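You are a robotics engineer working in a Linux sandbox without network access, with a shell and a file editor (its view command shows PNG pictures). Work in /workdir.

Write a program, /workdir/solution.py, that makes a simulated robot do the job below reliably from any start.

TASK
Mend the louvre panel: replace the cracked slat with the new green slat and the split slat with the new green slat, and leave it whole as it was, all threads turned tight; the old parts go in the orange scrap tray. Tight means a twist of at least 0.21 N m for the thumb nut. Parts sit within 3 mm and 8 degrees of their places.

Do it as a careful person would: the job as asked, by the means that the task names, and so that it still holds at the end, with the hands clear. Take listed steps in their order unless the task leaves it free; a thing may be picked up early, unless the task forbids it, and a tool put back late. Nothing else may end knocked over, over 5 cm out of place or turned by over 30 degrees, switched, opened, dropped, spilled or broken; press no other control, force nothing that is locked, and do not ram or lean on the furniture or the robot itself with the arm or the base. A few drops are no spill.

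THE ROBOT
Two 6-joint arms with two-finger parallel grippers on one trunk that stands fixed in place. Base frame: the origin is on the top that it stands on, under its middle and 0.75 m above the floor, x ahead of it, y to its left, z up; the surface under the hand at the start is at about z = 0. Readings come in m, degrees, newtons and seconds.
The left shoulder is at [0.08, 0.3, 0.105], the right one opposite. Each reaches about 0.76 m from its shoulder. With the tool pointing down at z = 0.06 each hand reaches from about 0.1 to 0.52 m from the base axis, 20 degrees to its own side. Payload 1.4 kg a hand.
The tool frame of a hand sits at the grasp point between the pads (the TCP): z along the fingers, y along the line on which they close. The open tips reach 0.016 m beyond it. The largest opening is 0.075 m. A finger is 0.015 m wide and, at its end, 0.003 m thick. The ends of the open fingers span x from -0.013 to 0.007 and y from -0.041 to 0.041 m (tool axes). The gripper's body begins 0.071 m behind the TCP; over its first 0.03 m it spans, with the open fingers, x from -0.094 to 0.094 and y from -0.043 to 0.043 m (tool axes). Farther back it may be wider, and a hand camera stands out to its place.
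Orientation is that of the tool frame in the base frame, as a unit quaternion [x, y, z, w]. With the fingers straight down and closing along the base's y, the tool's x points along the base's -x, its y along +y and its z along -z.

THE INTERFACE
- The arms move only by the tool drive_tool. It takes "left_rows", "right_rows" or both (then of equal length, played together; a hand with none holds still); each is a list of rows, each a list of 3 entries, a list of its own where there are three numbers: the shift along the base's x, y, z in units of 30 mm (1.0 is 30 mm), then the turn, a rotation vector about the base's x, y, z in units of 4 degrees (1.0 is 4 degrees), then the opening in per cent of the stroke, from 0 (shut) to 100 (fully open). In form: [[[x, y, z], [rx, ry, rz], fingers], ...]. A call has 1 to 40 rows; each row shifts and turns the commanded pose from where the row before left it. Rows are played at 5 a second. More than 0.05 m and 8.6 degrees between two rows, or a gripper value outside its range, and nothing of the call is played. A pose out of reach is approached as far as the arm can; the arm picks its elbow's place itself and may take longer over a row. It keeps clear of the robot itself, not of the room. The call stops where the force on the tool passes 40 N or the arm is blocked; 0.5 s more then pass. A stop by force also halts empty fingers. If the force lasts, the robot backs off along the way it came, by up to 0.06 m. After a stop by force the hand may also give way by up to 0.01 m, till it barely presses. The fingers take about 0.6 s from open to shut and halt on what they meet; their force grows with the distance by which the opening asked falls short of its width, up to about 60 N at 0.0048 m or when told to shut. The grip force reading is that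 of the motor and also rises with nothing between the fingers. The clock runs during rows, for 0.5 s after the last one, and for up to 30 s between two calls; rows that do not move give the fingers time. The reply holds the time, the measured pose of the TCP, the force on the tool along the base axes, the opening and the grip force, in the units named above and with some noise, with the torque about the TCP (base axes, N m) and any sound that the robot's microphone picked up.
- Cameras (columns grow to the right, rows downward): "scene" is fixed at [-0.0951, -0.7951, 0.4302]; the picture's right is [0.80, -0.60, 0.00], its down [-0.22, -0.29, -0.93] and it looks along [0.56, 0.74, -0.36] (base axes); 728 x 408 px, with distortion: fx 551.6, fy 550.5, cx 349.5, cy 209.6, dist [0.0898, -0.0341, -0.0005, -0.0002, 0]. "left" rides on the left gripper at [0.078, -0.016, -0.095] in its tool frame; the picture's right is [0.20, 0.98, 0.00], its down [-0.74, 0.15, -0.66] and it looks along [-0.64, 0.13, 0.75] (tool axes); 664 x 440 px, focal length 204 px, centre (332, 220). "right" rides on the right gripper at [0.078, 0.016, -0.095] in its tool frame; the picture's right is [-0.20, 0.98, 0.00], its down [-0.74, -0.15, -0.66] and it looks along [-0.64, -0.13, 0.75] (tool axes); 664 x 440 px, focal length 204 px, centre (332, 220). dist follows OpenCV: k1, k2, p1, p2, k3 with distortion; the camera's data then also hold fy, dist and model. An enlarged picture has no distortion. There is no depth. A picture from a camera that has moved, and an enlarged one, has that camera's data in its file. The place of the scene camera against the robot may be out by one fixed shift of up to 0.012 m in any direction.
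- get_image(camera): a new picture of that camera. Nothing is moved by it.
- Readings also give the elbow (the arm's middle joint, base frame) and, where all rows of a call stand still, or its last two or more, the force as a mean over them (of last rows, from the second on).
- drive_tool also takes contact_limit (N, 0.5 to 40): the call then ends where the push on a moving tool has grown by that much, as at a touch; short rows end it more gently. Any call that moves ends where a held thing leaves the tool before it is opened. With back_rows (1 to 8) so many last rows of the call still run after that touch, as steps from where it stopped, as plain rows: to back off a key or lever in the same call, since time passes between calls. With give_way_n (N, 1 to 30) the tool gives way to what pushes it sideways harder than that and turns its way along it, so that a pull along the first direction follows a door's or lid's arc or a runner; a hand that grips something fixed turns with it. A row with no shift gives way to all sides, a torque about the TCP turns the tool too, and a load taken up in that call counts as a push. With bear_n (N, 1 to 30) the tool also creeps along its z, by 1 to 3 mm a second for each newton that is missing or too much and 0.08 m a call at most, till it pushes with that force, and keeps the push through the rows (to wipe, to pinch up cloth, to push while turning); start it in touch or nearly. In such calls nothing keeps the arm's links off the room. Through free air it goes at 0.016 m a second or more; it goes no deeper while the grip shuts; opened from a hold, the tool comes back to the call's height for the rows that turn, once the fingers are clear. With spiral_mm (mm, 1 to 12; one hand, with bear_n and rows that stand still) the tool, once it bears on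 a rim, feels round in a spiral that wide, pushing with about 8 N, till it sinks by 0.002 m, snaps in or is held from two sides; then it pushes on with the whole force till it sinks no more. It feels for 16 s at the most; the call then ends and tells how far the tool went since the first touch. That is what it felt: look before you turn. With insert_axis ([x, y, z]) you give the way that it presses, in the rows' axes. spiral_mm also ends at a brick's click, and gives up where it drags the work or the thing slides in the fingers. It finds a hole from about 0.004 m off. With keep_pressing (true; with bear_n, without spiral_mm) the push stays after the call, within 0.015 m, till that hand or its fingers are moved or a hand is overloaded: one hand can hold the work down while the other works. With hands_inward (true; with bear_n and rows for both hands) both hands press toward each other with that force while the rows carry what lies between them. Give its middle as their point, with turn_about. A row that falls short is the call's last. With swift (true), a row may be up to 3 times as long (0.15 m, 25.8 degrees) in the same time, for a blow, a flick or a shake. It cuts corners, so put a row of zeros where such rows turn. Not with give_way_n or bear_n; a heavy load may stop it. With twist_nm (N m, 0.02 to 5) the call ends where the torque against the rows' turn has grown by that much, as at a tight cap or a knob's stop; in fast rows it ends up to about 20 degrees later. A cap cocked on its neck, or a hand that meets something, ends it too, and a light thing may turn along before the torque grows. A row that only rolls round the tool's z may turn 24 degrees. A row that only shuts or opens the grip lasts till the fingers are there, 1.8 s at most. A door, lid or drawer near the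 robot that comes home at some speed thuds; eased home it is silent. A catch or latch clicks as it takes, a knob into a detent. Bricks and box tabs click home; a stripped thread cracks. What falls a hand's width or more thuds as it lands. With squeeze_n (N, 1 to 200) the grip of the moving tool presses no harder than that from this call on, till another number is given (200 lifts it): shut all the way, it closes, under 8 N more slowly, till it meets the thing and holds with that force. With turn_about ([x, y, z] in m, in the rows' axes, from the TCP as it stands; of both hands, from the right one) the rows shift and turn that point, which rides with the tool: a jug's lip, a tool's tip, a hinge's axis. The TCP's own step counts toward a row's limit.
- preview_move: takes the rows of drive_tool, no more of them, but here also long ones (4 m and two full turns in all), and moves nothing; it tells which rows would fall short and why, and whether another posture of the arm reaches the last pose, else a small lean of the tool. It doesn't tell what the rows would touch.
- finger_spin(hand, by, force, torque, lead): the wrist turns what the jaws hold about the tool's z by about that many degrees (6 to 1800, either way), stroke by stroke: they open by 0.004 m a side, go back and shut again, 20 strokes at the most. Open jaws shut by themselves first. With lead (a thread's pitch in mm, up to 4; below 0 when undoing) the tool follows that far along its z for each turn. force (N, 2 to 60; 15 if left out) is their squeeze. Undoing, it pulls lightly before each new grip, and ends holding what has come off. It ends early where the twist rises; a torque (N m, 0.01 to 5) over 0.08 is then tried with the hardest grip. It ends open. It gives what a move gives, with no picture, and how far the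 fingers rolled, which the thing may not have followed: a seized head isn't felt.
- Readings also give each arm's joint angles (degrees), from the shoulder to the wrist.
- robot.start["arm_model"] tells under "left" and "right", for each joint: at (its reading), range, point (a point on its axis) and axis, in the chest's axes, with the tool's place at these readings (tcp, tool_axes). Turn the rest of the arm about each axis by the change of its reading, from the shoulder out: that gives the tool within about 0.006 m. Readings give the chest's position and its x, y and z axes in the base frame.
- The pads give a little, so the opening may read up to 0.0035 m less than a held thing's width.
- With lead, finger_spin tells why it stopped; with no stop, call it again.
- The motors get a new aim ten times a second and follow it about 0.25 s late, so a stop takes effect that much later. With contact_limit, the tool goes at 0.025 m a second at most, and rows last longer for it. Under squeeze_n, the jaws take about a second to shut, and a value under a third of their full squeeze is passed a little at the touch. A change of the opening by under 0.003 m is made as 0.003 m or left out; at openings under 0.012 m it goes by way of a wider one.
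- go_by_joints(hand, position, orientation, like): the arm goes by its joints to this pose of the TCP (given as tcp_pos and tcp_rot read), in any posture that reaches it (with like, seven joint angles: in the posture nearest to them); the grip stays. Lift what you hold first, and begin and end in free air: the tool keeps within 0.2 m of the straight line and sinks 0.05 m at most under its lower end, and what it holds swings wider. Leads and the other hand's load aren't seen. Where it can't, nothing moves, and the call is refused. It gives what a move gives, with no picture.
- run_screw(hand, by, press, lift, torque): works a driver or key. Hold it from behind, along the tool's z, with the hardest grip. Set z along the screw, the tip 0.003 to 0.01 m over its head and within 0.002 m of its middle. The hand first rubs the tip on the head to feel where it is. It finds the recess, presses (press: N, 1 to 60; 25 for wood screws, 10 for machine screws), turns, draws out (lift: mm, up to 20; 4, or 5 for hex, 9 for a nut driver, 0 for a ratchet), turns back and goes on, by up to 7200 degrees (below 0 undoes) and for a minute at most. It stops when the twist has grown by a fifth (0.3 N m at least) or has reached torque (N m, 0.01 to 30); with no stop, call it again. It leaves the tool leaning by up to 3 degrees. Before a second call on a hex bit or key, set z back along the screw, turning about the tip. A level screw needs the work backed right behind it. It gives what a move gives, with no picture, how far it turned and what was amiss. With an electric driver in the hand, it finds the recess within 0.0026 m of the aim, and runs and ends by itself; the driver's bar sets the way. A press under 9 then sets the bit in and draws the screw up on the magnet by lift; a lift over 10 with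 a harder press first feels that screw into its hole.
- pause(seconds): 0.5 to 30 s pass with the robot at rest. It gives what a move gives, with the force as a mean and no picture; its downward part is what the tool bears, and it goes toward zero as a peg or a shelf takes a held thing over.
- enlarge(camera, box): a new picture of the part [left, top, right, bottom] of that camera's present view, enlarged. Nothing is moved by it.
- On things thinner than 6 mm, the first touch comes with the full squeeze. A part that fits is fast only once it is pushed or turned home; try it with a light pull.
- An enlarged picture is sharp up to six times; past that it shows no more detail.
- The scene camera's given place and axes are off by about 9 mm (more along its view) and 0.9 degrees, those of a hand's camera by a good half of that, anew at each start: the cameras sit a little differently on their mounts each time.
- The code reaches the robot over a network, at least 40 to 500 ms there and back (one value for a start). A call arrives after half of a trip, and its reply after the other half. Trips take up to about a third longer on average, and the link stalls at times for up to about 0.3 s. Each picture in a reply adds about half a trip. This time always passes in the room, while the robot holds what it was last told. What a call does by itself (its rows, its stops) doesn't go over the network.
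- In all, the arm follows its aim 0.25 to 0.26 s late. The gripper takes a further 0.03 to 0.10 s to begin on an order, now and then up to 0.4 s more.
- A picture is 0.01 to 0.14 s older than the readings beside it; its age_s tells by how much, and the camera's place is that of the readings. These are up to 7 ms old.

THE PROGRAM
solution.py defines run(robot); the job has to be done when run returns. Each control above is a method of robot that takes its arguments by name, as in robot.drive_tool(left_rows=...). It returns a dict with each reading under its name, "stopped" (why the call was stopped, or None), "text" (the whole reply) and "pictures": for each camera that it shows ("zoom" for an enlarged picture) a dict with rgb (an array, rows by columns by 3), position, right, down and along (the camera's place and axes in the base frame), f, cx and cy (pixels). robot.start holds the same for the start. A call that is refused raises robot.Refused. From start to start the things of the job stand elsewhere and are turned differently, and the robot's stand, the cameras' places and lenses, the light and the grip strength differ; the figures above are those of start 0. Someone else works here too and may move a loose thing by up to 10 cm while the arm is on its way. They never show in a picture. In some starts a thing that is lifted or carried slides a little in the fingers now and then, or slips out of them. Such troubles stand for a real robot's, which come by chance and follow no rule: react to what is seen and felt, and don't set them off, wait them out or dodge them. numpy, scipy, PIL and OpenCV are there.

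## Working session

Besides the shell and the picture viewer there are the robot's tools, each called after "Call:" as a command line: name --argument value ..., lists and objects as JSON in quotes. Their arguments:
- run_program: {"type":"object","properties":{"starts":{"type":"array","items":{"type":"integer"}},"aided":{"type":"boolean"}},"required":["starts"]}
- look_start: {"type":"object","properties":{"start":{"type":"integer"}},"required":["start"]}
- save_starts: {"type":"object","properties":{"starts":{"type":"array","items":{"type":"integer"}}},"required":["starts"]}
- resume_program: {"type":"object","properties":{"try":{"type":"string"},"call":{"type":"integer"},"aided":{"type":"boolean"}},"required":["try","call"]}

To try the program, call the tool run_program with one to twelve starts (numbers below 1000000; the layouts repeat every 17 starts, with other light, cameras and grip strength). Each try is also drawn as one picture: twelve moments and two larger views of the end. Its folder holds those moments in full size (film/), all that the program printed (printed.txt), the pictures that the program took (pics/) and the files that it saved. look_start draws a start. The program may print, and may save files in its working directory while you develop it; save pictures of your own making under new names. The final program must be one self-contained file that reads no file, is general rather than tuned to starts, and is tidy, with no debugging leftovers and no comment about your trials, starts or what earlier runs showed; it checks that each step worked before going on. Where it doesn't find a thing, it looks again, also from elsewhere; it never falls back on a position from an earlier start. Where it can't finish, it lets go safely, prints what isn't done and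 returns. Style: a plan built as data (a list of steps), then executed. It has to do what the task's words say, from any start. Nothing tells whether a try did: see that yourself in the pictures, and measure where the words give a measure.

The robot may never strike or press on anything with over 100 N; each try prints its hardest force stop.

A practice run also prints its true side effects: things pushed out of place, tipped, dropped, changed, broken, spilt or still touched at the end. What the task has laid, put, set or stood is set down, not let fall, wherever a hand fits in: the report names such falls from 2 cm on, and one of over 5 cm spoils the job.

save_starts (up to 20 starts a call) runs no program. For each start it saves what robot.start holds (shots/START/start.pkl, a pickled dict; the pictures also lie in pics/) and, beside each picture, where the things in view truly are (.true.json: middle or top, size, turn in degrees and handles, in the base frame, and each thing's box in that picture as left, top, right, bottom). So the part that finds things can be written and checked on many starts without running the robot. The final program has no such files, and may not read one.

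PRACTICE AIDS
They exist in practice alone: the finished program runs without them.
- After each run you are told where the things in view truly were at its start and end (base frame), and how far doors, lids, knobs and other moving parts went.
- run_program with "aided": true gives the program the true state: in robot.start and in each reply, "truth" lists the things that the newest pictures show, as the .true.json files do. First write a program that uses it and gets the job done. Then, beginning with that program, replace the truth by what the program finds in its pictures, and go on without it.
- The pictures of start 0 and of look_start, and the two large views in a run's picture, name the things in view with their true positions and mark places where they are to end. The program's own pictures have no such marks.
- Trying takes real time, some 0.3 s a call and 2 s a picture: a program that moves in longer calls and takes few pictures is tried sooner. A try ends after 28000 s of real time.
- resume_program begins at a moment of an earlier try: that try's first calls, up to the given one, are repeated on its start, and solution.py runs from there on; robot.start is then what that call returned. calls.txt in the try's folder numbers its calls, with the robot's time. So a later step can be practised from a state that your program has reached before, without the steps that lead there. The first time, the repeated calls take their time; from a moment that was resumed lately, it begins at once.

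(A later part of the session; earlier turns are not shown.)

Call:
run_program --starts '[50,62,40,63,64,66,69,70,72,74,77,78]' --aided true

```text
start 50: the program ran to its end; ended at 1602 s after 1103 calls; force stops 0; side effects: none; picture: runs/024_start50/film.png
truly, at the start (base frame, m): green louvre frame middle [0.339, -0.185, 0.025], turned -95.0 degrees; green slat middle [0.343, -0.085, 0.021], turned -95.0 degrees; green slat middle [0.313, 0.2, 0.03], turned -91.0 degrees; green slat middle [0.336, -0.165, 0.021], turned -95.0 degrees; green slat middle [0.332, -0.205, 0.021], turned -95.0 degrees; green slat middle [0.311, 0.138, 0.03], turned -91.0 degrees; green slat middle [0.325, -0.284, 0.021], turned -95.0 degrees; cover strip middle [0.244, -0.177, 0.032], turned -95.0 degrees; cover strip middle [0.424, -0.193, 0.032], turned -95.0 degrees; thumb nut middle [0.244, -0.177, 0.044], turned -95.0 degrees; thumb nut middle [0.424, -0.193, 0.044], turned -95.0 degrees; cracked slat middle [0.339, -0.125, 0.021], turned -95.0 degrees; split slat middle [0.329, -0.244, 0.021], turned -95.0 degrees; orange scrap tray top [0.331, 0.352, 0.004], turned -90.0 degrees; orange scrap tray middle [0.331, 0.352, 0.015], turned -90.0 degrees; slat rest middle [0.312, 0.169, 0.012], turned -91.0 degrees
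truly, at the end (base frame, m): green louvre frame middle [0.344, -0.183, 0.025], turned -96.0 degrees; green slat middle [0.35, -0.082, 0.021], turned -96.0 degrees; green slat middle [0.331, -0.242, 0.021], turned -97.0 degrees; green slat middle [0.34, -0.162, 0.021], turned -97.0 degrees; green slat middle [0.336, -0.202, 0.021], turned -97.0 degrees; green slat middle [0.346, -0.122, 0.021], turned -97.0 degrees; green slat middle [0.327, -0.281, 0.021], turned -96.0 degrees; cover strip middle [0.249, -0.172, 0.032], turned -97.0 degrees; cover strip middle [0.429, -0.192, 0.032], turned -96.0 degrees; thumb nut middle [0.249, -0.172, 0.044], turned -133.0 degrees; thumb nut middle [0.428, -0.192, 0.044], turned 58.0 degrees; cracked slat middle [0.333, 0.387, 0.012], turned -91.0 degrees; split slat middle [0.331, 0.324, 0.012], turned -91.0 degrees; orange scrap tray top [0.33, 0.353, 0.004], turned -90.0 degrees; orange scrap tray middle [0.33, 0.353, 0.015], turned -90.0 degrees; desk fan speed dial middle [0.467, 0.553, 0.047], turned to 0.0 degrees (shut 0.0, open 120.0)
truly, parts that move: desk fan speed dial turns from 0 (shut) to 120 (open) degrees: 0 at the start, 0 to 0 on the way, 0 at the end; mosquito heater switch turns from -7 (shut) to 7 (open) degrees: -7 at the start, -7 to -7 on the way, -7 at the end
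drops True
4 a nut slipped out of the fingers 136
6 a strip slipped out of the fingers 353

start 62: the program ran to its end; ended at 1541 s after 1037 calls; force stops 0; side effects: none; picture: runs/024_start62/film.png
truly, at the start (base frame, m): green louvre frame middle [0.357, -0.17, 0.025], turned -97.0 degrees; green slat middle [0.364, -0.071, 0.021], turned -97.0 degrees; green slat middle [0.346, 0.207, 0.03], turned -93.0 degrees; green slat middle [0.354, -0.15, 0.021], turned -97.0 degrees; green slat middle [0.35, -0.19, 0.021], turned -97.0 degrees; green slat middle [0.343, 0.146, 0.03], turned -93.0 degrees; green slat middle [0.34, -0.269, 0.021], turned -97.0 degrees; cover strip middle [0.263, -0.159, 0.032], turned -97.0 degrees; cover strip middle [0.441, -0.181, 0.032], turned -97.0 degrees; thumb nut middle [0.263, -0.159, 0.044], turned -97.0 degrees; thumb nut middle [0.441, -0.181, 0.044], turned -97.0 degrees; cracked slat middle [0.359, -0.11, 0.021], turned -97.0 degrees; split slat middle [0.345, -0.229, 0.021], turned -97.0 degrees; orange scrap tray top [0.323, 0.36, 0.004], turned -86.0 degrees; orange scrap tray middle [0.323, 0.36, 0.015], turned -86.0 degrees; slat rest middle [0.344, 0.177, 0.012], turned -93.0 degrees
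truly, at the end (base frame, m): green louvre frame middle [0.354, -0.17, 0.025], turned -97.0 degrees; green slat middle [0.361, -0.07, 0.021], turned -97.0 degrees; green slat middle [0.341, -0.229, 0.021], turned -97.0 degrees; green slat middle [0.351, -0.149, 0.021], turned -97.0 degrees; green slat middle [0.346, -0.189, 0.021], turned -97.0 degrees; green slat middle [0.357, -0.11, 0.021], turned -97.0 degrees; green slat middle [0.336, -0.268, 0.021], turned -97.0 degrees; cover strip middle [0.259, -0.159, 0.032], turned -97.0 degrees; cover strip middle [0.438, -0.179, 0.032], turned -97.0 degrees; thumb nut middle [0.259, -0.158, 0.044], turned 49.0 degrees; thumb nut middle [0.438, -0.18, 0.044], turned 54.0 degrees; cracked slat middle [0.322, 0.394, 0.012], turned -86.0 degrees; split slat middle [0.327, 0.333, 0.012], turned -86.0 degrees; orange scrap tray top [0.323, 0.365, 0.004], turned -86.0 degrees; orange scrap tray middle [0.323, 0.365, 0.015], turned -86.0 degrees; desk fan speed dial middle [0.467, 0.553, 0.047], turned to 0.0 degrees (shut 0.0, open 120.0)
truly, parts that move: desk fan speed dial turns from 0 (shut) to 120 (open) degrees: 0 at the start, 0 to 0 on the way, 0 at the end; mosquito heater switch turns from -7 (shut) to 7 (open) degrees: -7 at the start, -7 to -7 on the way, -7 at the end
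drops False

start 40: the program ran to its end; ended at 1939 s after 1310 calls; force stops 0; side effects: none; picture: runs/024_start40/film.png
truly, at the start (base frame, m): green louvre frame middle [0.338, -0.181, 0.025], turned -96.0 degrees; green slat middle [0.343, -0.081, 0.021], turned -96.0 degrees; green slat middle [0.335, 0.213, 0.03], turned -80.0 degrees; green slat middle [0.335, -0.16, 0.021], turned -96.0 degrees; green slat middle [0.331, -0.2, 0.021], turned -96.0 degrees; green slat middle [0.346, 0.152, 0.03], turned -80.0 degrees; green slat middle [0.322, -0.28, 0.021], turned -96.0 degrees; cover strip middle [0.243, -0.171, 0.032], turned -96.0 degrees; cover strip middle [0.422, -0.189, 0.032], turned -96.0 degrees; thumb nut middle [0.243, -0.171, 0.044], turned -96.0 degrees; thumb nut middle [0.422, -0.189, 0.044], turned -96.0 degrees; cracked slat middle [0.339, -0.12, 0.021], turned -96.0 degrees; split slat middle [0.326, -0.24, 0.021], turned -96.0 degrees; orange scrap tray top [0.313, 0.358, 0.004], turned -91.0 degrees; orange scrap tray middle [0.313, 0.358, 0.015], turned -91.0 degrees; slat rest middle [0.34, 0.182, 0.012], turned -80.0 degrees
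truly, at the end (base frame, m): green louvre frame middle [0.338, -0.178, 0.025], turned -97.0 degrees; green slat middle [0.345, -0.079, 0.021], turned -97.0 degrees; green slat middle [0.325, -0.238, 0.021], turned -97.0 degrees; green slat middle [0.334, -0.158, 0.021], turned -97.0 degrees; green slat middle [0.329, -0.198, 0.021], turned -97.0 degrees; green slat middle [0.339, -0.119, 0.021], turned -97.0 degrees; green slat middle [0.32, -0.277, 0.021], turned -97.0 degrees; cover strip middle [0.243, -0.168, 0.032], turned -97.0 degrees; cover strip middle [0.422, -0.189, 0.032], turned -97.0 degrees; thumb nut middle [0.243, -0.167, 0.044], turned 131.0 degrees; thumb nut middle [0.421, -0.188, 0.044], turned 54.0 degrees; cracked slat middle [0.316, 0.393, 0.012], turned -92.0 degrees; split slat middle [0.311, 0.342, 0.012], turned -92.0 degrees; orange scrap tray top [0.313, 0.363, 0.004], turned -91.0 degrees; orange scrap tray middle [0.313, 0.363, 0.015], turned -91.0 degrees; desk fan speed dial middle [0.467, 0.553, 0.047], turned to 0.0 degrees (shut 0.0, open 120.0)
truly, parts that move: desk fan speed dial turns from 0 (shut) to 120 (open) degrees: 0 at the start, 0 to 0 on the way, 0 at the end; mosquito heater switch turns from -7 (shut) to 7 (open) degrees: -7 at the start, -7 to -7 on the way, -7 at the end
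drops True
4 a nut slipped out of the fingers 132
4 a nut slipped out of the fingers 167
4 the fingers did not get hold of a nut 224
10 a slat slipped out of the fingers 682
17 a nut slipped out of the fingers 1154

start 63: the program ran to its end; ended at 1521 s after 1019 calls; force stops 0; side effects: none; picture: runs/024_start63/film.png
truly, at the start (base frame, m): green louvre frame middle [0.328, -0.19, 0.025], turned -92.0 degrees; green slat middle [0.326, -0.09, 0.021], turned -92.0 degrees; green slat middle [0.32, 0.225, 0.03], turned -97.0 degrees; green slat middle [0.323, -0.17, 0.021], turned -92.0 degrees; green slat middle [0.321, -0.21, 0.021], turned -92.0 degrees; green slat middle [0.312, 0.164, 0.03], turned -97.0 degrees; green slat middle [0.318, -0.29, 0.021], turned -92.0 degrees; cover strip middle [0.232, -0.186, 0.032], turned -92.0 degrees; cover strip middle [0.412, -0.194, 0.032], turned -92.0 degrees; thumb nut middle [0.232, -0.186, 0.044], turned -92.0 degrees; thumb nut middle [0.412, -0.194, 0.044], turned -92.0 degrees; cracked slat middle [0.325, -0.13, 0.021], turned -92.0 degrees; split slat middle [0.319, -0.25, 0.021], turned -92.0 degrees; orange scrap tray top [0.32, 0.37, 0.004], turned -90.0 degrees; orange scrap tray middle [0.32, 0.37, 0.015], turned -90.0 degrees; slat rest middle [0.316, 0.194, 0.012], turned -97.0 degrees
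truly, at the end (base frame, m): green louvre frame middle [0.323, -0.187, 0.025], turned -93.0 degrees; green slat middle [0.324, -0.087, 0.021], turned -93.0 degrees; green slat middle [0.315, -0.247, 0.021], turned -93.0 degrees; green slat middle [0.319, -0.167, 0.021], turned -93.0 degrees; green slat middle [0.317, -0.207, 0.021], turned -93.0 degrees; green slat middle [0.322, -0.127, 0.021], turned -93.0 degrees; green slat middle [0.312, -0.287, 0.021], turned -93.0 degrees; cover strip middle [0.228, -0.181, 0.032], turned -93.0 degrees; cover strip middle [0.407, -0.192, 0.032], turned -93.0 degrees; thumb nut middle [0.228, -0.182, 0.044], turned 57.0 degrees; thumb nut middle [0.407, -0.192, 0.044], turned 59.0 degrees; cracked slat middle [0.321, 0.402, 0.012], turned -92.0 degrees; split slat middle [0.319, 0.348, 0.012], turned -91.0 degrees; orange scrap tray top [0.32, 0.374, 0.004], turned -90.0 degrees; orange scrap tray middle [0.32, 0.374, 0.015], turned -90.0 degrees; slat rest middle [0.316, 0.194, 0.012], turned -97.0 degrees
truly, parts that move: mosquito heater switch turns from -7 (shut) to 7 (open) degrees: -7 at the start, -7 to -7 on the way, -7 at the end; desk fan speed dial turns from 0 (shut) to 120 (open) degrees: 0 at the start, 0 to 0 on the way, 0 at the end
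drops True
7 a strip slipped out of the fingers 295
13 a strip slipped out of the fingers 644

start 64: the program ran to its end; ended at 1808 s after 1106 calls; force stops 0; side effects: none; picture: runs/024_start64/film.png
truly, at the start (base frame, m): green louvre frame middle [0.306, -0.168, 0.025], turned -103.0 degrees; green slat middle [0.324, -0.07, 0.021], turned -103.0 degrees; green slat middle [0.269, 0.233, 0.03], turned -96.0 degrees; green slat middle [0.306, -0.148, 0.021], turned -103.0 degrees; green slat middle [0.296, -0.187, 0.021], turned -103.0 degrees; green slat middle [0.262, 0.171, 0.03], turned -96.0 degrees; green slat middle [0.278, -0.264, 0.021], turned -103.0 degrees; cover strip middle [0.213, -0.146, 0.032], turned -103.0 degrees; cover strip middle [0.389, -0.188, 0.032], turned -103.0 degrees; thumb nut middle [0.213, -0.146, 0.044], turned -103.0 degrees; thumb nut middle [0.389, -0.188, 0.044], turned -103.0 degrees; cracked slat middle [0.315, -0.109, 0.021], turned -103.0 degrees; split slat middle [0.287, -0.225, 0.021], turned -103.0 degrees; orange scrap tray top [0.27, 0.37, 0.004], turned -90.0 degrees; louvre leaflet middle [0.57, -0.285, 0.133], turned -90.0 degrees; orange scrap tray middle [0.27, 0.37, 0.015], turned -90.0 degrees
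truly, at the end (base frame, m): green louvre frame middle [0.303, -0.167, 0.025], turned -104.0 degrees; green slat middle [0.323, -0.069, 0.021], turned -104.0 degrees; green slat middle [0.284, -0.224, 0.021], turned -104.0 degrees; green slat middle [0.303, -0.147, 0.021], turned -104.0 degrees; green slat middle [0.293, -0.186, 0.021], turned -104.0 degrees; green slat middle [0.313, -0.108, 0.021], turned -104.0 degrees; green slat middle [0.274, -0.263, 0.021], turned -104.0 degrees; cover strip middle [0.211, -0.144, 0.032], turned -104.0 degrees; cover strip middle [0.385, -0.188, 0.032], turned -104.0 degrees; thumb nut middle [0.21, -0.144, 0.044], turned 42.0 degrees; thumb nut middle [0.385, -0.188, 0.044], turned 38.0 degrees; cracked slat middle [0.27, 0.401, 0.012], turned -88.0 degrees; split slat middle [0.271, 0.343, 0.012], turned -88.0 degrees; orange scrap tray top [0.27, 0.37, 0.004], turned -90.0 degrees; orange scrap tray middle [0.27, 0.37, 0.015], turned -90.0 degrees; desk fan speed dial middle [0.417, 0.553, 0.047], turned to 0.0 degrees (shut 0.0, open 120.0)
truly, parts that move: desk fan speed dial turns from 0 (shut) to 120 (open) degrees: 0 at the start, 0 to 0 on the way, 0 at the end; mosquito heater switch turns from -7 (shut) to 7 (open) degrees: -7 at the start, -7 to -7 on the way, -7 at the end; desk fan vanes turns from 0 (shut) to 180 (open) degrees: 0 at the start, 0 to 0 on the way, 0 at the end
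drops True
8 a slat slipped out of the fingers 323
8 a slat slipped out of the fingers 357
13 a strip slipped out of the fingers 639

start 66: the program ran to its end; ended at 1503 s after 1006 calls; force stops 0; side effects: none; picture: runs/024_start66/film.png
truly, at the start (base frame, m): green louvre frame middle [0.361, -0.185, 0.025], turned -96.0 degrees; green slat middle [0.366, -0.085, 0.021], turned -96.0 degrees; green slat middle [0.34, 0.222, 0.03], turned -85.0 degrees; green slat middle [0.358, -0.164, 0.021], turned -96.0 degrees; green slat middle [0.353, -0.204, 0.021], turned -96.0 degrees; green slat middle [0.346, 0.16, 0.03], turned -85.0 degrees; green slat middle [0.345, -0.284, 0.021], turned -96.0 degrees; cover strip middle [0.266, -0.175, 0.032], turned -96.0 degrees; cover strip middle [0.445, -0.194, 0.032], turned -96.0 degrees; thumb nut middle [0.266, -0.175, 0.044], turned -96.0 degrees; thumb nut middle [0.445, -0.194, 0.044], turned -96.0 degrees; cracked slat middle [0.362, -0.124, 0.021], turned -96.0 degrees; split slat middle [0.349, -0.244, 0.021], turned -96.0 degrees; orange scrap tray top [0.311, 0.365, 0.004], turned -93.0 degrees; orange scrap tray middle [0.311, 0.365, 0.015], turned -93.0 degrees; slat rest middle [0.343, 0.191, 0.012], turned -85.0 degrees
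truly, at the end (base frame, m): green louvre frame middle [0.362, -0.184, 0.025], turned -96.0 degrees; green slat middle [0.367, -0.084, 0.021], turned -96.0 degrees; green slat middle [0.35, -0.243, 0.021], turned -96.0 degrees; green slat middle [0.358, -0.163, 0.021], turned -96.0 degrees; green slat middle [0.354, -0.203, 0.021], turned -96.0 degrees; green slat middle [0.363, -0.124, 0.021], turned -96.0 degrees; green slat middle [0.346, -0.283, 0.021], turned -96.0 degrees; cover strip middle [0.266, -0.173, 0.032], turned -96.0 degrees; cover strip middle [0.446, -0.193, 0.032], turned -96.0 degrees; thumb nut middle [0.267, -0.174, 0.044], turned 60.0 degrees; thumb nut middle [0.446, -0.193, 0.044], turned 52.0 degrees; cracked slat middle [0.313, 0.398, 0.012], turned -93.0 degrees; split slat middle [0.311, 0.341, 0.012], turned -92.0 degrees; orange scrap tray top [0.311, 0.367, 0.004], turned -93.0 degrees; orange scrap tray middle [0.311, 0.367, 0.015], turned -93.0 degrees; desk fan speed dial middle [0.467, 0.553, 0.047], turned to 0.0 degrees (shut 0.0, open 120.0)
truly, parts that move: desk fan speed dial turns from 0 (shut) to 120 (open) degrees: 0 at the start, 0 to 0 on the way, 0 at the end; mosquito heater switch turns from -7 (shut) to 7 (open) degrees: -7 at the start, -7 to -7 on the way, -7 at the end
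drops True
15 a nut slipped out of the fingers 691
15 a nut slipped out of the fingers 728

start 69: the program ran to its end; ended at 2235 s after 1345 calls; force stops 0; side effects: none; picture: runs/024_start69/film.png
truly, at the start (base frame, m): green louvre frame middle [0.373, -0.184, 0.025], turned -91.0 degrees; green slat middle [0.368, -0.084, 0.021], turned -91.0 degrees; green slat middle [0.33, 0.204, 0.03], turned -77.0 degrees; green slat middle [0.367, -0.164, 0.021], turned -91.0 degrees; green slat middle [0.367, -0.204, 0.021], turned -91.0 degrees; green slat middle [0.344, 0.144, 0.03], turned -77.0 degrees; green slat middle [0.366, -0.284, 0.021], turned -91.0 degrees; cover strip middle [0.277, -0.183, 0.032], turned -91.0 degrees; cover strip middle [0.457, -0.185, 0.032], turned -91.0 degrees; thumb nut middle [0.277, -0.183, 0.044], turned -91.0 degrees; thumb nut middle [0.457, -0.185, 0.044], turned -91.0 degrees; cracked slat middle [0.368, -0.124, 0.021], turned -91.0 degrees; split slat middle [0.366, -0.244, 0.021], turned -91.0 degrees; orange scrap tray top [0.329, 0.368, 0.004], turned -88.0 degrees; orange scrap tray middle [0.329, 0.368, 0.015], turned -88.0 degrees; slat rest middle [0.337, 0.174, 0.012], turned -77.0 degrees
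truly, at the end (base frame, m): green louvre frame middle [0.371, -0.184, 0.025], turned -92.0 degrees; green slat middle [0.369, -0.083, 0.021], turned -92.0 degrees; green slat middle [0.363, -0.243, 0.021], turned -92.0 degrees; green slat middle [0.366, -0.163, 0.021], turned -92.0 degrees; green slat middle [0.365, -0.203, 0.021], turned -92.0 degrees; green slat middle [0.368, -0.123, 0.021], turned 88.0 degrees; green slat middle [0.362, -0.283, 0.021], turned -92.0 degrees; cover strip middle [0.276, -0.179, 0.032], turned -92.0 degrees; cover strip middle [0.455, -0.187, 0.032], turned -92.0 degrees; thumb nut middle [0.275, -0.18, 0.044], turned 146.0 degrees; thumb nut middle [0.455, -0.187, 0.044], turned 59.0 degrees; cracked slat middle [0.327, 0.407, 0.012], turned -88.0 degrees; split slat middle [0.332, 0.345, 0.012], turned -88.0 degrees; orange scrap tray top [0.329, 0.374, 0.004], turned -88.0 degrees; orange scrap tray middle [0.329, 0.374, 0.015], turned -88.0 degrees; desk fan speed dial middle [0.467, 0.553, 0.047], turned to 0.0 degrees (shut 0.0, open 120.0)
truly, parts that move: desk fan speed dial turns from 0 (shut) to 120 (open) degrees: 0 at the start, 0 to 0 on the way, 0 at the end; mosquito heater switch turns from -7 (shut) to 7 (open) degrees: -7 at the start, -7 to -7 on the way, -7 at the end
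drops True
4 a nut slipped out of the fingers 134
9 a slat slipped out of the fingers 446
9 a slat is not to be seen in the left hand 544
13 a strip slipped out of the fingers 882

start 70: the program ran to its end; ended at 1775 s after 1277 calls; force stops 0; side effects: none; picture: runs/024_start70/film.png
truly, at the start (base frame, m): green louvre frame middle [0.352, -0.173, 0.025], turned -88.0 degrees; green slat middle [0.342, -0.073, 0.021], turned -88.0 degrees; green slat middle [0.319, 0.219, 0.03], turned -80.0 degrees; green slat middle [0.345, -0.153, 0.021], turned -88.0 degrees; green slat middle [0.347, -0.193, 0.021], turned -88.0 degrees; green slat middle [0.33, 0.158, 0.03], turned -80.0 degrees; green slat middle [0.35, -0.273, 0.021], turned -88.0 degrees; cover strip middle [0.256, -0.176, 0.032], turned -88.0 degrees; cover strip middle [0.436, -0.169, 0.032], turned -88.0 degrees; thumb nut middle [0.256, -0.176, 0.044], turned -88.0 degrees; thumb nut middle [0.436, -0.169, 0.044], turned -88.0 degrees; cracked slat middle [0.344, -0.113, 0.021], turned -88.0 degrees; split slat middle [0.348, -0.233, 0.021], turned -88.0 degrees; orange scrap tray top [0.334, 0.365, 0.004], turned -90.0 degrees; orange scrap tray middle [0.334, 0.365, 0.015], turned -90.0 degrees; slat rest middle [0.325, 0.188, 0.012], turned -80.0 degrees
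truly, at the end (base frame, m): green louvre frame middle [0.352, -0.171, 0.025], turned -89.0 degrees; green slat middle [0.345, -0.071, 0.021], turned -89.0 degrees; green slat middle [0.348, -0.23, 0.021], turned -89.0 degrees; green slat middle [0.347, -0.151, 0.021], turned -89.0 degrees; green slat middle [0.348, -0.191, 0.021], turned -89.0 degrees; green slat middle [0.345, -0.111, 0.021], turned -89.0 degrees; green slat middle [0.35, -0.271, 0.021], turned -89.0 degrees; cover strip middle [0.257, -0.173, 0.032], turned -89.0 degrees; cover strip middle [0.437, -0.168, 0.032], turned -89.0 degrees; thumb nut middle [0.257, -0.173, 0.044], turned 67.0 degrees; thumb nut middle [0.437, -0.169, 0.044], turned 71.0 degrees; cracked slat middle [0.336, 0.396, 0.012], turned -89.0 degrees; split slat middle [0.335, 0.339, 0.012], turned -89.0 degrees; orange scrap tray top [0.333, 0.366, 0.004], turned -89.0 degrees; orange scrap tray middle [0.333, 0.366, 0.015], turned -89.0 degrees; slat rest middle [0.325, 0.188, 0.012], turned -80.0 degrees
truly, parts that move: desk fan speed dial turns from 0 (shut) to 120 (open) degrees: 0 at the start, 0 to 0 on the way, 0 at the end; mosquito heater switch turns from -7 (shut) to 7 (open) degrees: -7 at the start, -7 to -7 on the way, -7 at the end
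drops True
5 a nut slipped out of the fingers 236
7 a strip slipped out of the fingers 338
8 a slat slipped out of the fingers 545
14 a strip slipped out of the fingers 907
15 a nut slipped out of the fingers 988

start 72: the program ran to its end; ended at 2096 s after 1373 calls; force stops 0; side effects: none; picture: runs/024_start72/film.png
truly, at the start (base frame, m): green louvre frame middle [0.349, -0.173, 0.025], turned -91.0 degrees; green slat middle [0.345, -0.073, 0.021], turned -91.0 degrees; green slat middle [0.34, 0.208, 0.03], turned -92.0 degrees; green slat middle [0.344, -0.153, 0.021], turned -91.0 degrees; green slat middle [0.343, -0.193, 0.021], turned -91.0 degrees; green slat middle [0.338, 0.146, 0.03], turned -92.0 degrees; green slat middle [0.342, -0.273, 0.021], turned -91.0 degrees; cover strip middle [0.253, -0.172, 0.032], turned -91.0 degrees; cover strip middle [0.433, -0.175, 0.032], turned -91.0 degrees; thumb nut middle [0.253, -0.172, 0.044], turned -91.0 degrees; thumb nut middle [0.433, -0.175, 0.044], turned -91.0 degrees; cracked slat middle [0.344, -0.113, 0.021], turned -91.0 degrees; split slat middle [0.343, -0.233, 0.021], turned -91.0 degrees; orange scrap tray top [0.328, 0.368, 0.004], turned -89.0 degrees; orange scrap tray middle [0.328, 0.368, 0.015], turned -89.0 degrees; slat rest middle [0.339, 0.177, 0.012], turned -92.0 degrees
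truly, at the end (base frame, m): green louvre frame middle [0.35, -0.175, 0.025], turned -91.0 degrees; green slat middle [0.345, -0.074, 0.021], turned -91.0 degrees; green slat middle [0.34, 0.198, 0.03], turned -87.0 degrees; green slat middle [0.344, -0.154, 0.021], turned -91.0 degrees; green slat middle [0.344, -0.194, 0.021], turned -91.0 degrees; green slat middle [0.346, -0.115, 0.021], turned -91.0 degrees; green slat middle [0.343, -0.274, 0.021], turned -91.0 degrees; cover strip middle [0.274, -0.454, 0.005], turned -180.0 degrees; cover strip middle [0.275, -0.384, 0.005], turned 172.0 degrees; thumb nut middle [0.189, -0.129, 0.007], turned 80.0 degrees; thumb nut middle [0.461, -0.418, 0.007], turned 83.0 degrees; cracked slat middle [0.327, 0.4, 0.012], turned -88.0 degrees; split slat middle [0.181, 0.251, 0.008], turned 91.0 degrees; orange scrap tray top [0.328, 0.37, 0.004], turned -89.0 degrees; orange scrap tray middle [0.328, 0.37, 0.015], turned -89.0 degrees; slat rest middle [0.34, 0.173, 0.012], turned -90.0 degrees
truly, parts that move: desk fan speed dial turns from 0 (shut) to 120 (open) degrees: 0 at the start, 0 to 0 on the way, 0 at the end; mosquito heater switch turns from -7 (shut) to 7 (open) degrees: -7 at the start, -7 to -7 on the way, -7 at the end
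drops True
10 a slat slipped out of the fingers 503
10 the left arm met something on its way 692
10 the left hand cannot get hold of a slat 851
10 the left arm met something on its way 870
10 the left hand cannot get hold of a slat 1031
10 the left arm met something on its way 1095
10 the left hand cannot get hold of a slat 1239
10 the left hand cannot get hold of a slat 1372
FAILED lay the second damaged slat in the tray

start 74: the program ran to its end; ended at 1714 s after 1140 calls; force stops 0; side effects: none; picture: runs/024_start74/film.png
truly, at the start (base frame, m): green louvre frame middle [0.338, -0.181, 0.025], turned -96.0 degrees; green slat middle [0.343, -0.081, 0.021], turned -96.0 degrees; green slat middle [0.335, 0.213, 0.03], turned -80.0 degrees; green slat middle [0.335, -0.16, 0.021], turned -96.0 degrees; green slat middle [0.331, -0.2, 0.021], turned -96.0 degrees; green slat middle [0.346, 0.152, 0.03], turned -80.0 degrees; green slat middle [0.322, -0.28, 0.021], turned -96.0 degrees; cover strip middle [0.243, -0.171, 0.032], turned -96.0 degrees; cover strip middle [0.422, -0.189, 0.032], turned -96.0 degrees; thumb nut middle [0.243, -0.171, 0.044], turned -96.0 degrees; thumb nut middle [0.422, -0.189, 0.044], turned -96.0 degrees; cracked slat middle [0.339, -0.12, 0.021], turned -96.0 degrees; split slat middle [0.326, -0.24, 0.021], turned -96.0 degrees; orange scrap tray top [0.313, 0.358, 0.004], turned -91.0 degrees; orange scrap tray middle [0.313, 0.358, 0.015], turned -91.0 degrees; slat rest middle [0.34, 0.182, 0.012], turned -80.0 degrees
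truly, at the end (base frame, m): green louvre frame middle [0.334, -0.178, 0.025], turned -97.0 degrees; green slat middle [0.341, -0.078, 0.021], turned -97.0 degrees; green slat middle [0.321, -0.237, 0.021], turned -97.0 degrees; green slat middle [0.331, -0.157, 0.021], turned -97.0 degrees; green slat middle [0.326, -0.197, 0.021], turned -97.0 degrees; green slat middle [0.336, -0.118, 0.021], turned -97.0 degrees; green slat middle [0.317, -0.277, 0.021], turned -97.0 degrees; cover strip middle [0.239, -0.167, 0.032], turned -97.0 degrees; cover strip middle [0.418, -0.188, 0.032], turned -97.0 degrees; thumb nut middle [0.239, -0.167, 0.044], turned 55.0 degrees; thumb nut middle [0.418, -0.188, 0.044], turned 56.0 degrees; cracked slat middle [0.314, 0.396, 0.012], turned -91.0 degrees; split slat middle [0.314, 0.336, 0.012], turned -91.0 degrees; orange scrap tray top [0.313, 0.366, 0.004], turned -91.0 degrees; orange scrap tray middle [0.313, 0.366, 0.015], turned -91.0 degrees; desk fan speed dial middle [0.467, 0.553, 0.047], turned to 0.0 degrees (shut 0.0, open 120.0)
truly, parts that move: desk fan speed dial turns from 0 (shut) to 120 (open) degrees: 0 at the start, 0 to 0 on the way, 0 at the end; mosquito heater switch turns from -7 (shut) to 7 (open) degrees: -7 at the start, -7 to -7 on the way, -7 at the end
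drops True
8 a slat slipped out of the fingers 340

start 77: the program ran to its end; ended at 1408 s after 995 calls; force stops 0; side effects: none; picture: runs/024_start77/film.png
truly, at the start (base frame, m): green louvre frame middle [0.359, -0.177, 0.025], turned -80.0 degrees; green slat middle [0.337, -0.079, 0.021], turned -80.0 degrees; green slat middle [0.318, 0.214, 0.03], turned -85.0 degrees; green slat middle [0.35, -0.158, 0.021], turned -80.0 degrees; green slat middle [0.357, -0.198, 0.021], turned -80.0 degrees; green slat middle [0.323, 0.152, 0.03], turned -85.0 degrees; green slat middle [0.37, -0.277, 0.021], turned -80.0 degrees; cover strip middle [0.264, -0.193, 0.032], turned -80.0 degrees; cover strip middle [0.442, -0.163, 0.032], turned -80.0 degrees; thumb nut middle [0.264, -0.193, 0.044], turned -80.0 degrees; thumb nut middle [0.442, -0.163, 0.044], turned -80.0 degrees; cracked slat middle [0.343, -0.119, 0.021], turned -80.0 degrees; split slat middle [0.363, -0.237, 0.021], turned -80.0 degrees; orange scrap tray top [0.322, 0.362, 0.004], turned -86.0 degrees; orange scrap tray middle [0.322, 0.362, 0.015], turned -86.0 degrees; slat rest middle [0.321, 0.183, 0.012], turned -85.0 degrees
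truly, at the end (base frame, m): green louvre frame middle [0.356, -0.177, 0.025], turned -81.0 degrees; green slat middle [0.335, -0.079, 0.021], turned -81.0 degrees; green slat middle [0.36, -0.237, 0.021], turned -81.0 degrees; green slat middle [0.347, -0.158, 0.021], turned -81.0 degrees; green slat middle [0.354, -0.197, 0.021], turned -81.0 degrees; green slat middle [0.342, -0.119, 0.021], turned -81.0 degrees; green slat middle [0.367, -0.276, 0.021], turned -81.0 degrees; cover strip middle [0.262, -0.192, 0.032], turned -81.0 degrees; cover strip middle [0.44, -0.163, 0.032], turned -81.0 degrees; thumb nut middle [0.262, -0.191, 0.044], turned 82.0 degrees; thumb nut middle [0.44, -0.164, 0.044], turned 45.0 degrees; cracked slat middle [0.324, 0.393, 0.012], turned -86.0 degrees; split slat middle [0.325, 0.336, 0.012], turned -86.0 degrees; orange scrap tray top [0.322, 0.363, 0.004], turned -86.0 degrees; orange scrap tray middle [0.322, 0.363, 0.015], turned -86.0 degrees; desk fan speed dial middle [0.467, 0.553, 0.047], turned to 0.0 degrees (shut 0.0, open 120.0)
truly, parts that move: desk fan speed dial turns from 0 (shut) to 120 (open) degrees: 0 at the start, 0 to 0 on the way, 0 at the end; mosquito heater switch turns from -7 (shut) to 7 (open) degrees: -7 at the start, -7 to -7 on the way, -7 at the end
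drops False

start 78: the program ran to its end; ended at 1535 s after 1026 calls; force stops 0; side effects: none; picture: runs/024_start78/film.png
truly, at the start (base frame, m): green louvre frame middle [0.295, -0.168, 0.025], turned -104.0 degrees; green slat middle [0.314, -0.07, 0.021], turned -104.0 degrees; green slat middle [0.264, 0.23, 0.03], turned -83.0 degrees; green slat middle [0.295, -0.147, 0.021], turned -104.0 degrees; green slat middle [0.285, -0.186, 0.021], turned -104.0 degrees; green slat middle [0.272, 0.168, 0.03], turned -83.0 degrees; green slat middle [0.266, -0.264, 0.021], turned -104.0 degrees; cover strip middle [0.203, -0.145, 0.032], turned -104.0 degrees; cover strip middle [0.377, -0.189, 0.032], turned -104.0 degrees; thumb nut middle [0.203, -0.145, 0.044], turned -104.0 degrees; thumb nut middle [0.377, -0.189, 0.044], turned -104.0 degrees; cracked slat middle [0.304, -0.109, 0.021], turned -104.0 degrees; split slat middle [0.275, -0.225, 0.021], turned -104.0 degrees; orange scrap tray top [0.27, 0.37, 0.004], turned -90.0 degrees; louvre leaflet middle [0.57, -0.285, 0.133], turned -90.0 degrees; orange scrap tray middle [0.27, 0.37, 0.015], turned -90.0 degrees
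truly, at the end (base frame, m): green louvre frame middle [0.291, -0.168, 0.025], turned -104.0 degrees; green slat middle [0.311, -0.07, 0.021], turned -104.0 degrees; green slat middle [0.272, -0.225, 0.021], turned -105.0 degrees; green slat middle [0.291, -0.147, 0.021], turned -104.0 degrees; green slat middle [0.281, -0.186, 0.021], turned -104.0 degrees; green slat middle [0.301, -0.109, 0.021], turned 75.0 degrees; green slat middle [0.262, -0.264, 0.021], turned -104.0 degrees; cover strip middle [0.198, -0.145, 0.032], turned -104.0 degrees; cover strip middle [0.373, -0.188, 0.032], turned -104.0 degrees; thumb nut middle [0.198, -0.145, 0.044], turned 42.0 degrees; thumb nut middle [0.373, -0.189, 0.044], turned 43.0 degrees; cracked slat middle [0.274, 0.403, 0.012], turned -88.0 degrees; split slat middle [0.272, 0.34, 0.012], turned -90.0 degrees; orange scrap tray top [0.27, 0.371, 0.004], turned -90.0 degrees; orange scrap tray middle [0.27, 0.371, 0.015], turned -90.0 degrees; desk fan speed dial middle [0.417, 0.553, 0.047], turned to 0.0 degrees (shut 0.0, open 120.0)
truly, parts that move: desk fan speed dial turns from 0 (shut) to 120 (open) degrees: 0 at the start, 0 to 0 on the way, 0 at the end; mosquito heater switch turns from -7 (shut) to 7 (open) degrees: -7 at the start, -7 to -7 on the way, -7 at the end
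drops True
9 a slat slipped out of the fingers 405
14 a strip slipped out of the fingers 706
```

```bash
cd /workdir && ls && ls runs | tail -15 && cat mk.py && wc -l src/*.py
```

```text
dev
kin.py
mk.py
pics
runs
shots
solution.py
src
start0
tile.py
tmp
topview.py
023_start59
023_start62
023_start7
024_start40
024_start50
024_start62
024_start63
024_start64
024_start66
024_start69
024_start70
024_start72
024_start74
024_start77
024_start78
"""mk.py [run call] [last=N] [extra.py]: build a development solution.py;  mk.py final: the finished one"""
import sys,glob,base64,ast,re
a=sys.argv[1:]; s=''.join(open(f).read() for f in sorted(glob.glob('src/*.py')))
if a==['final']:
    s=''.join(l for l in s.splitlines(True) if not l.strip().startswith('print("DEV'))
    assert 'DEV' not in s
else:
    last=[x for x in a if x.startswith('last=')]; extra=[x for x in a if x.endswith('.py')]; a=[x for x in a if x not in last+extra]
    res=(int(a[1]),base64.b64encode(open(f'runs/{a[0]}/state_{int(a[1]):04d}.pkl','rb').read()).decode()) if a else None
    s+='\n'+open('dev/hooks.py').read()+''.join(open(f).read() for f in extra)+f'RESUME={res!r}\nLAST={last[0][5:] if last else None}\n'+open('dev/run.py').read()
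ast.parse(s); open('solution.py','w').write(s)
  193 src/a_geom.py
   83 src/b_parts.py
  322 src/c_vision.py
  290 src/d_arm.py
  270 src/e_room.py
  767 src/f_job.py
   48 src/g_plan.py
 1973 total
```

```bash
cd /workdir && grep -v "^DEV" runs/024_start72/out.txt | tail -40; ls runs/024_start72 | grep state | tr '\n' ' '
```

```text
   #1342 drive_tool stops so far: 3
> look_for ('slat', 1) #1342
> locate ('slat', 1) #1342
   #1343 drive_tool stops so far: 3
   #1344 drive_tool stops so far: 3
   #1347 drive_tool stops so far: 3
   #1350 drive_tool stops so far: 3
   fit [1345, 1348, 1351] 3 [342.4 178.0 -2.1 | 0.01 -0.40 0.42] moved [0.1 -0.6 -2.1 | 0.01 -0.40 -0.26] 0.57
   fit [1345, 1348, 1351] 5 [331.1 376.4 -1.8 | 0.45 0.22 0.61] moved [0.4 -0.4 -1.8 | 0.45 0.21 -0.11] 0.60
  located ('slat', 1) [182.6 257.2 5.2 | 36.53 -0.76 0.80] in frame [-168.0 428.5 5.2 | 36.50 -0.55 1.56] []
> choose_grip left ('slat', 1) #1352
  grip None part [182.6 257.2 5.2 | 36.53 -0.76 0.80]
> shift_fallen ('slat', 1) #1352
> choose_grip right ('slat', 1) #1352
  grip None part [182.6 257.2 5.2 | 36.53 -0.76 0.80]
> choose_grip left ('slat', 1) #1352
  grip None part [182.6 257.2 5.2 | 36.53 -0.76 0.80]
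> push_clear ('slat', 1) #1352
   #1353 drive_tool stops so far: 3
   #1354 drive_tool stops so far: 3
   #1355 drive_tool stops so far: 3
   #1356 drive_tool stops so far: 3
   #1357 drive_tool stops so far: 3
   #1358 drive_tool stops so far: 3
   #1359 drive_tool stops so far: 3
   #1360 drive_tool stops so far: 3
   #1361 drive_tool stops so far: 3
   #1362 drive_tool stops so far: 3
   #1363 drive_tool stops so far: 3
> look_for ('slat', 1) #1363
> locate ('slat', 1) #1363
   #1364 drive_tool stops so far: 3
   #1367 drive_tool stops so far: 3
   #1370 drive_tool stops so far: 3
   fit [1365, 1368, 1371] 3 [341.6 177.3 -1.9 | 0.04 -0.66 -0.06] moved [-0.9 -0.6 -1.9 | 0.03 -0.66 -0.48] 0.56
   fit [1365, 1368, 1371] 5 [331.1 376.3 -1.9 | 0.59 0.25 0.55] moved [0.0 -0.1 -1.9 | 0.59 0.25 -0.07] 0.74
  located ('slat', 1) [180.7 257.4 5.3 | 36.33 -0.54 0.81] in frame [-169.9 428.6 5.4 | 36.30 -0.34 1.57] []
TROUBLE the left hand cannot get hold of a slat #1372
FAILED
   #1373 drive_tool stops so far: 3
state_0000.pkl state_0025.pkl state_0027.pkl state_0048.pkl state_0056.pkl state_0141.pkl state_0236.pkl state_0269.pkl state_0303.pkl state_0387.pkl state_0442.pkl state_0517.pkl state_0706.pkl state_0854.pkl state_0895.pkl state_1034.pkl state_1109.pkl state_1242.pkl 
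```

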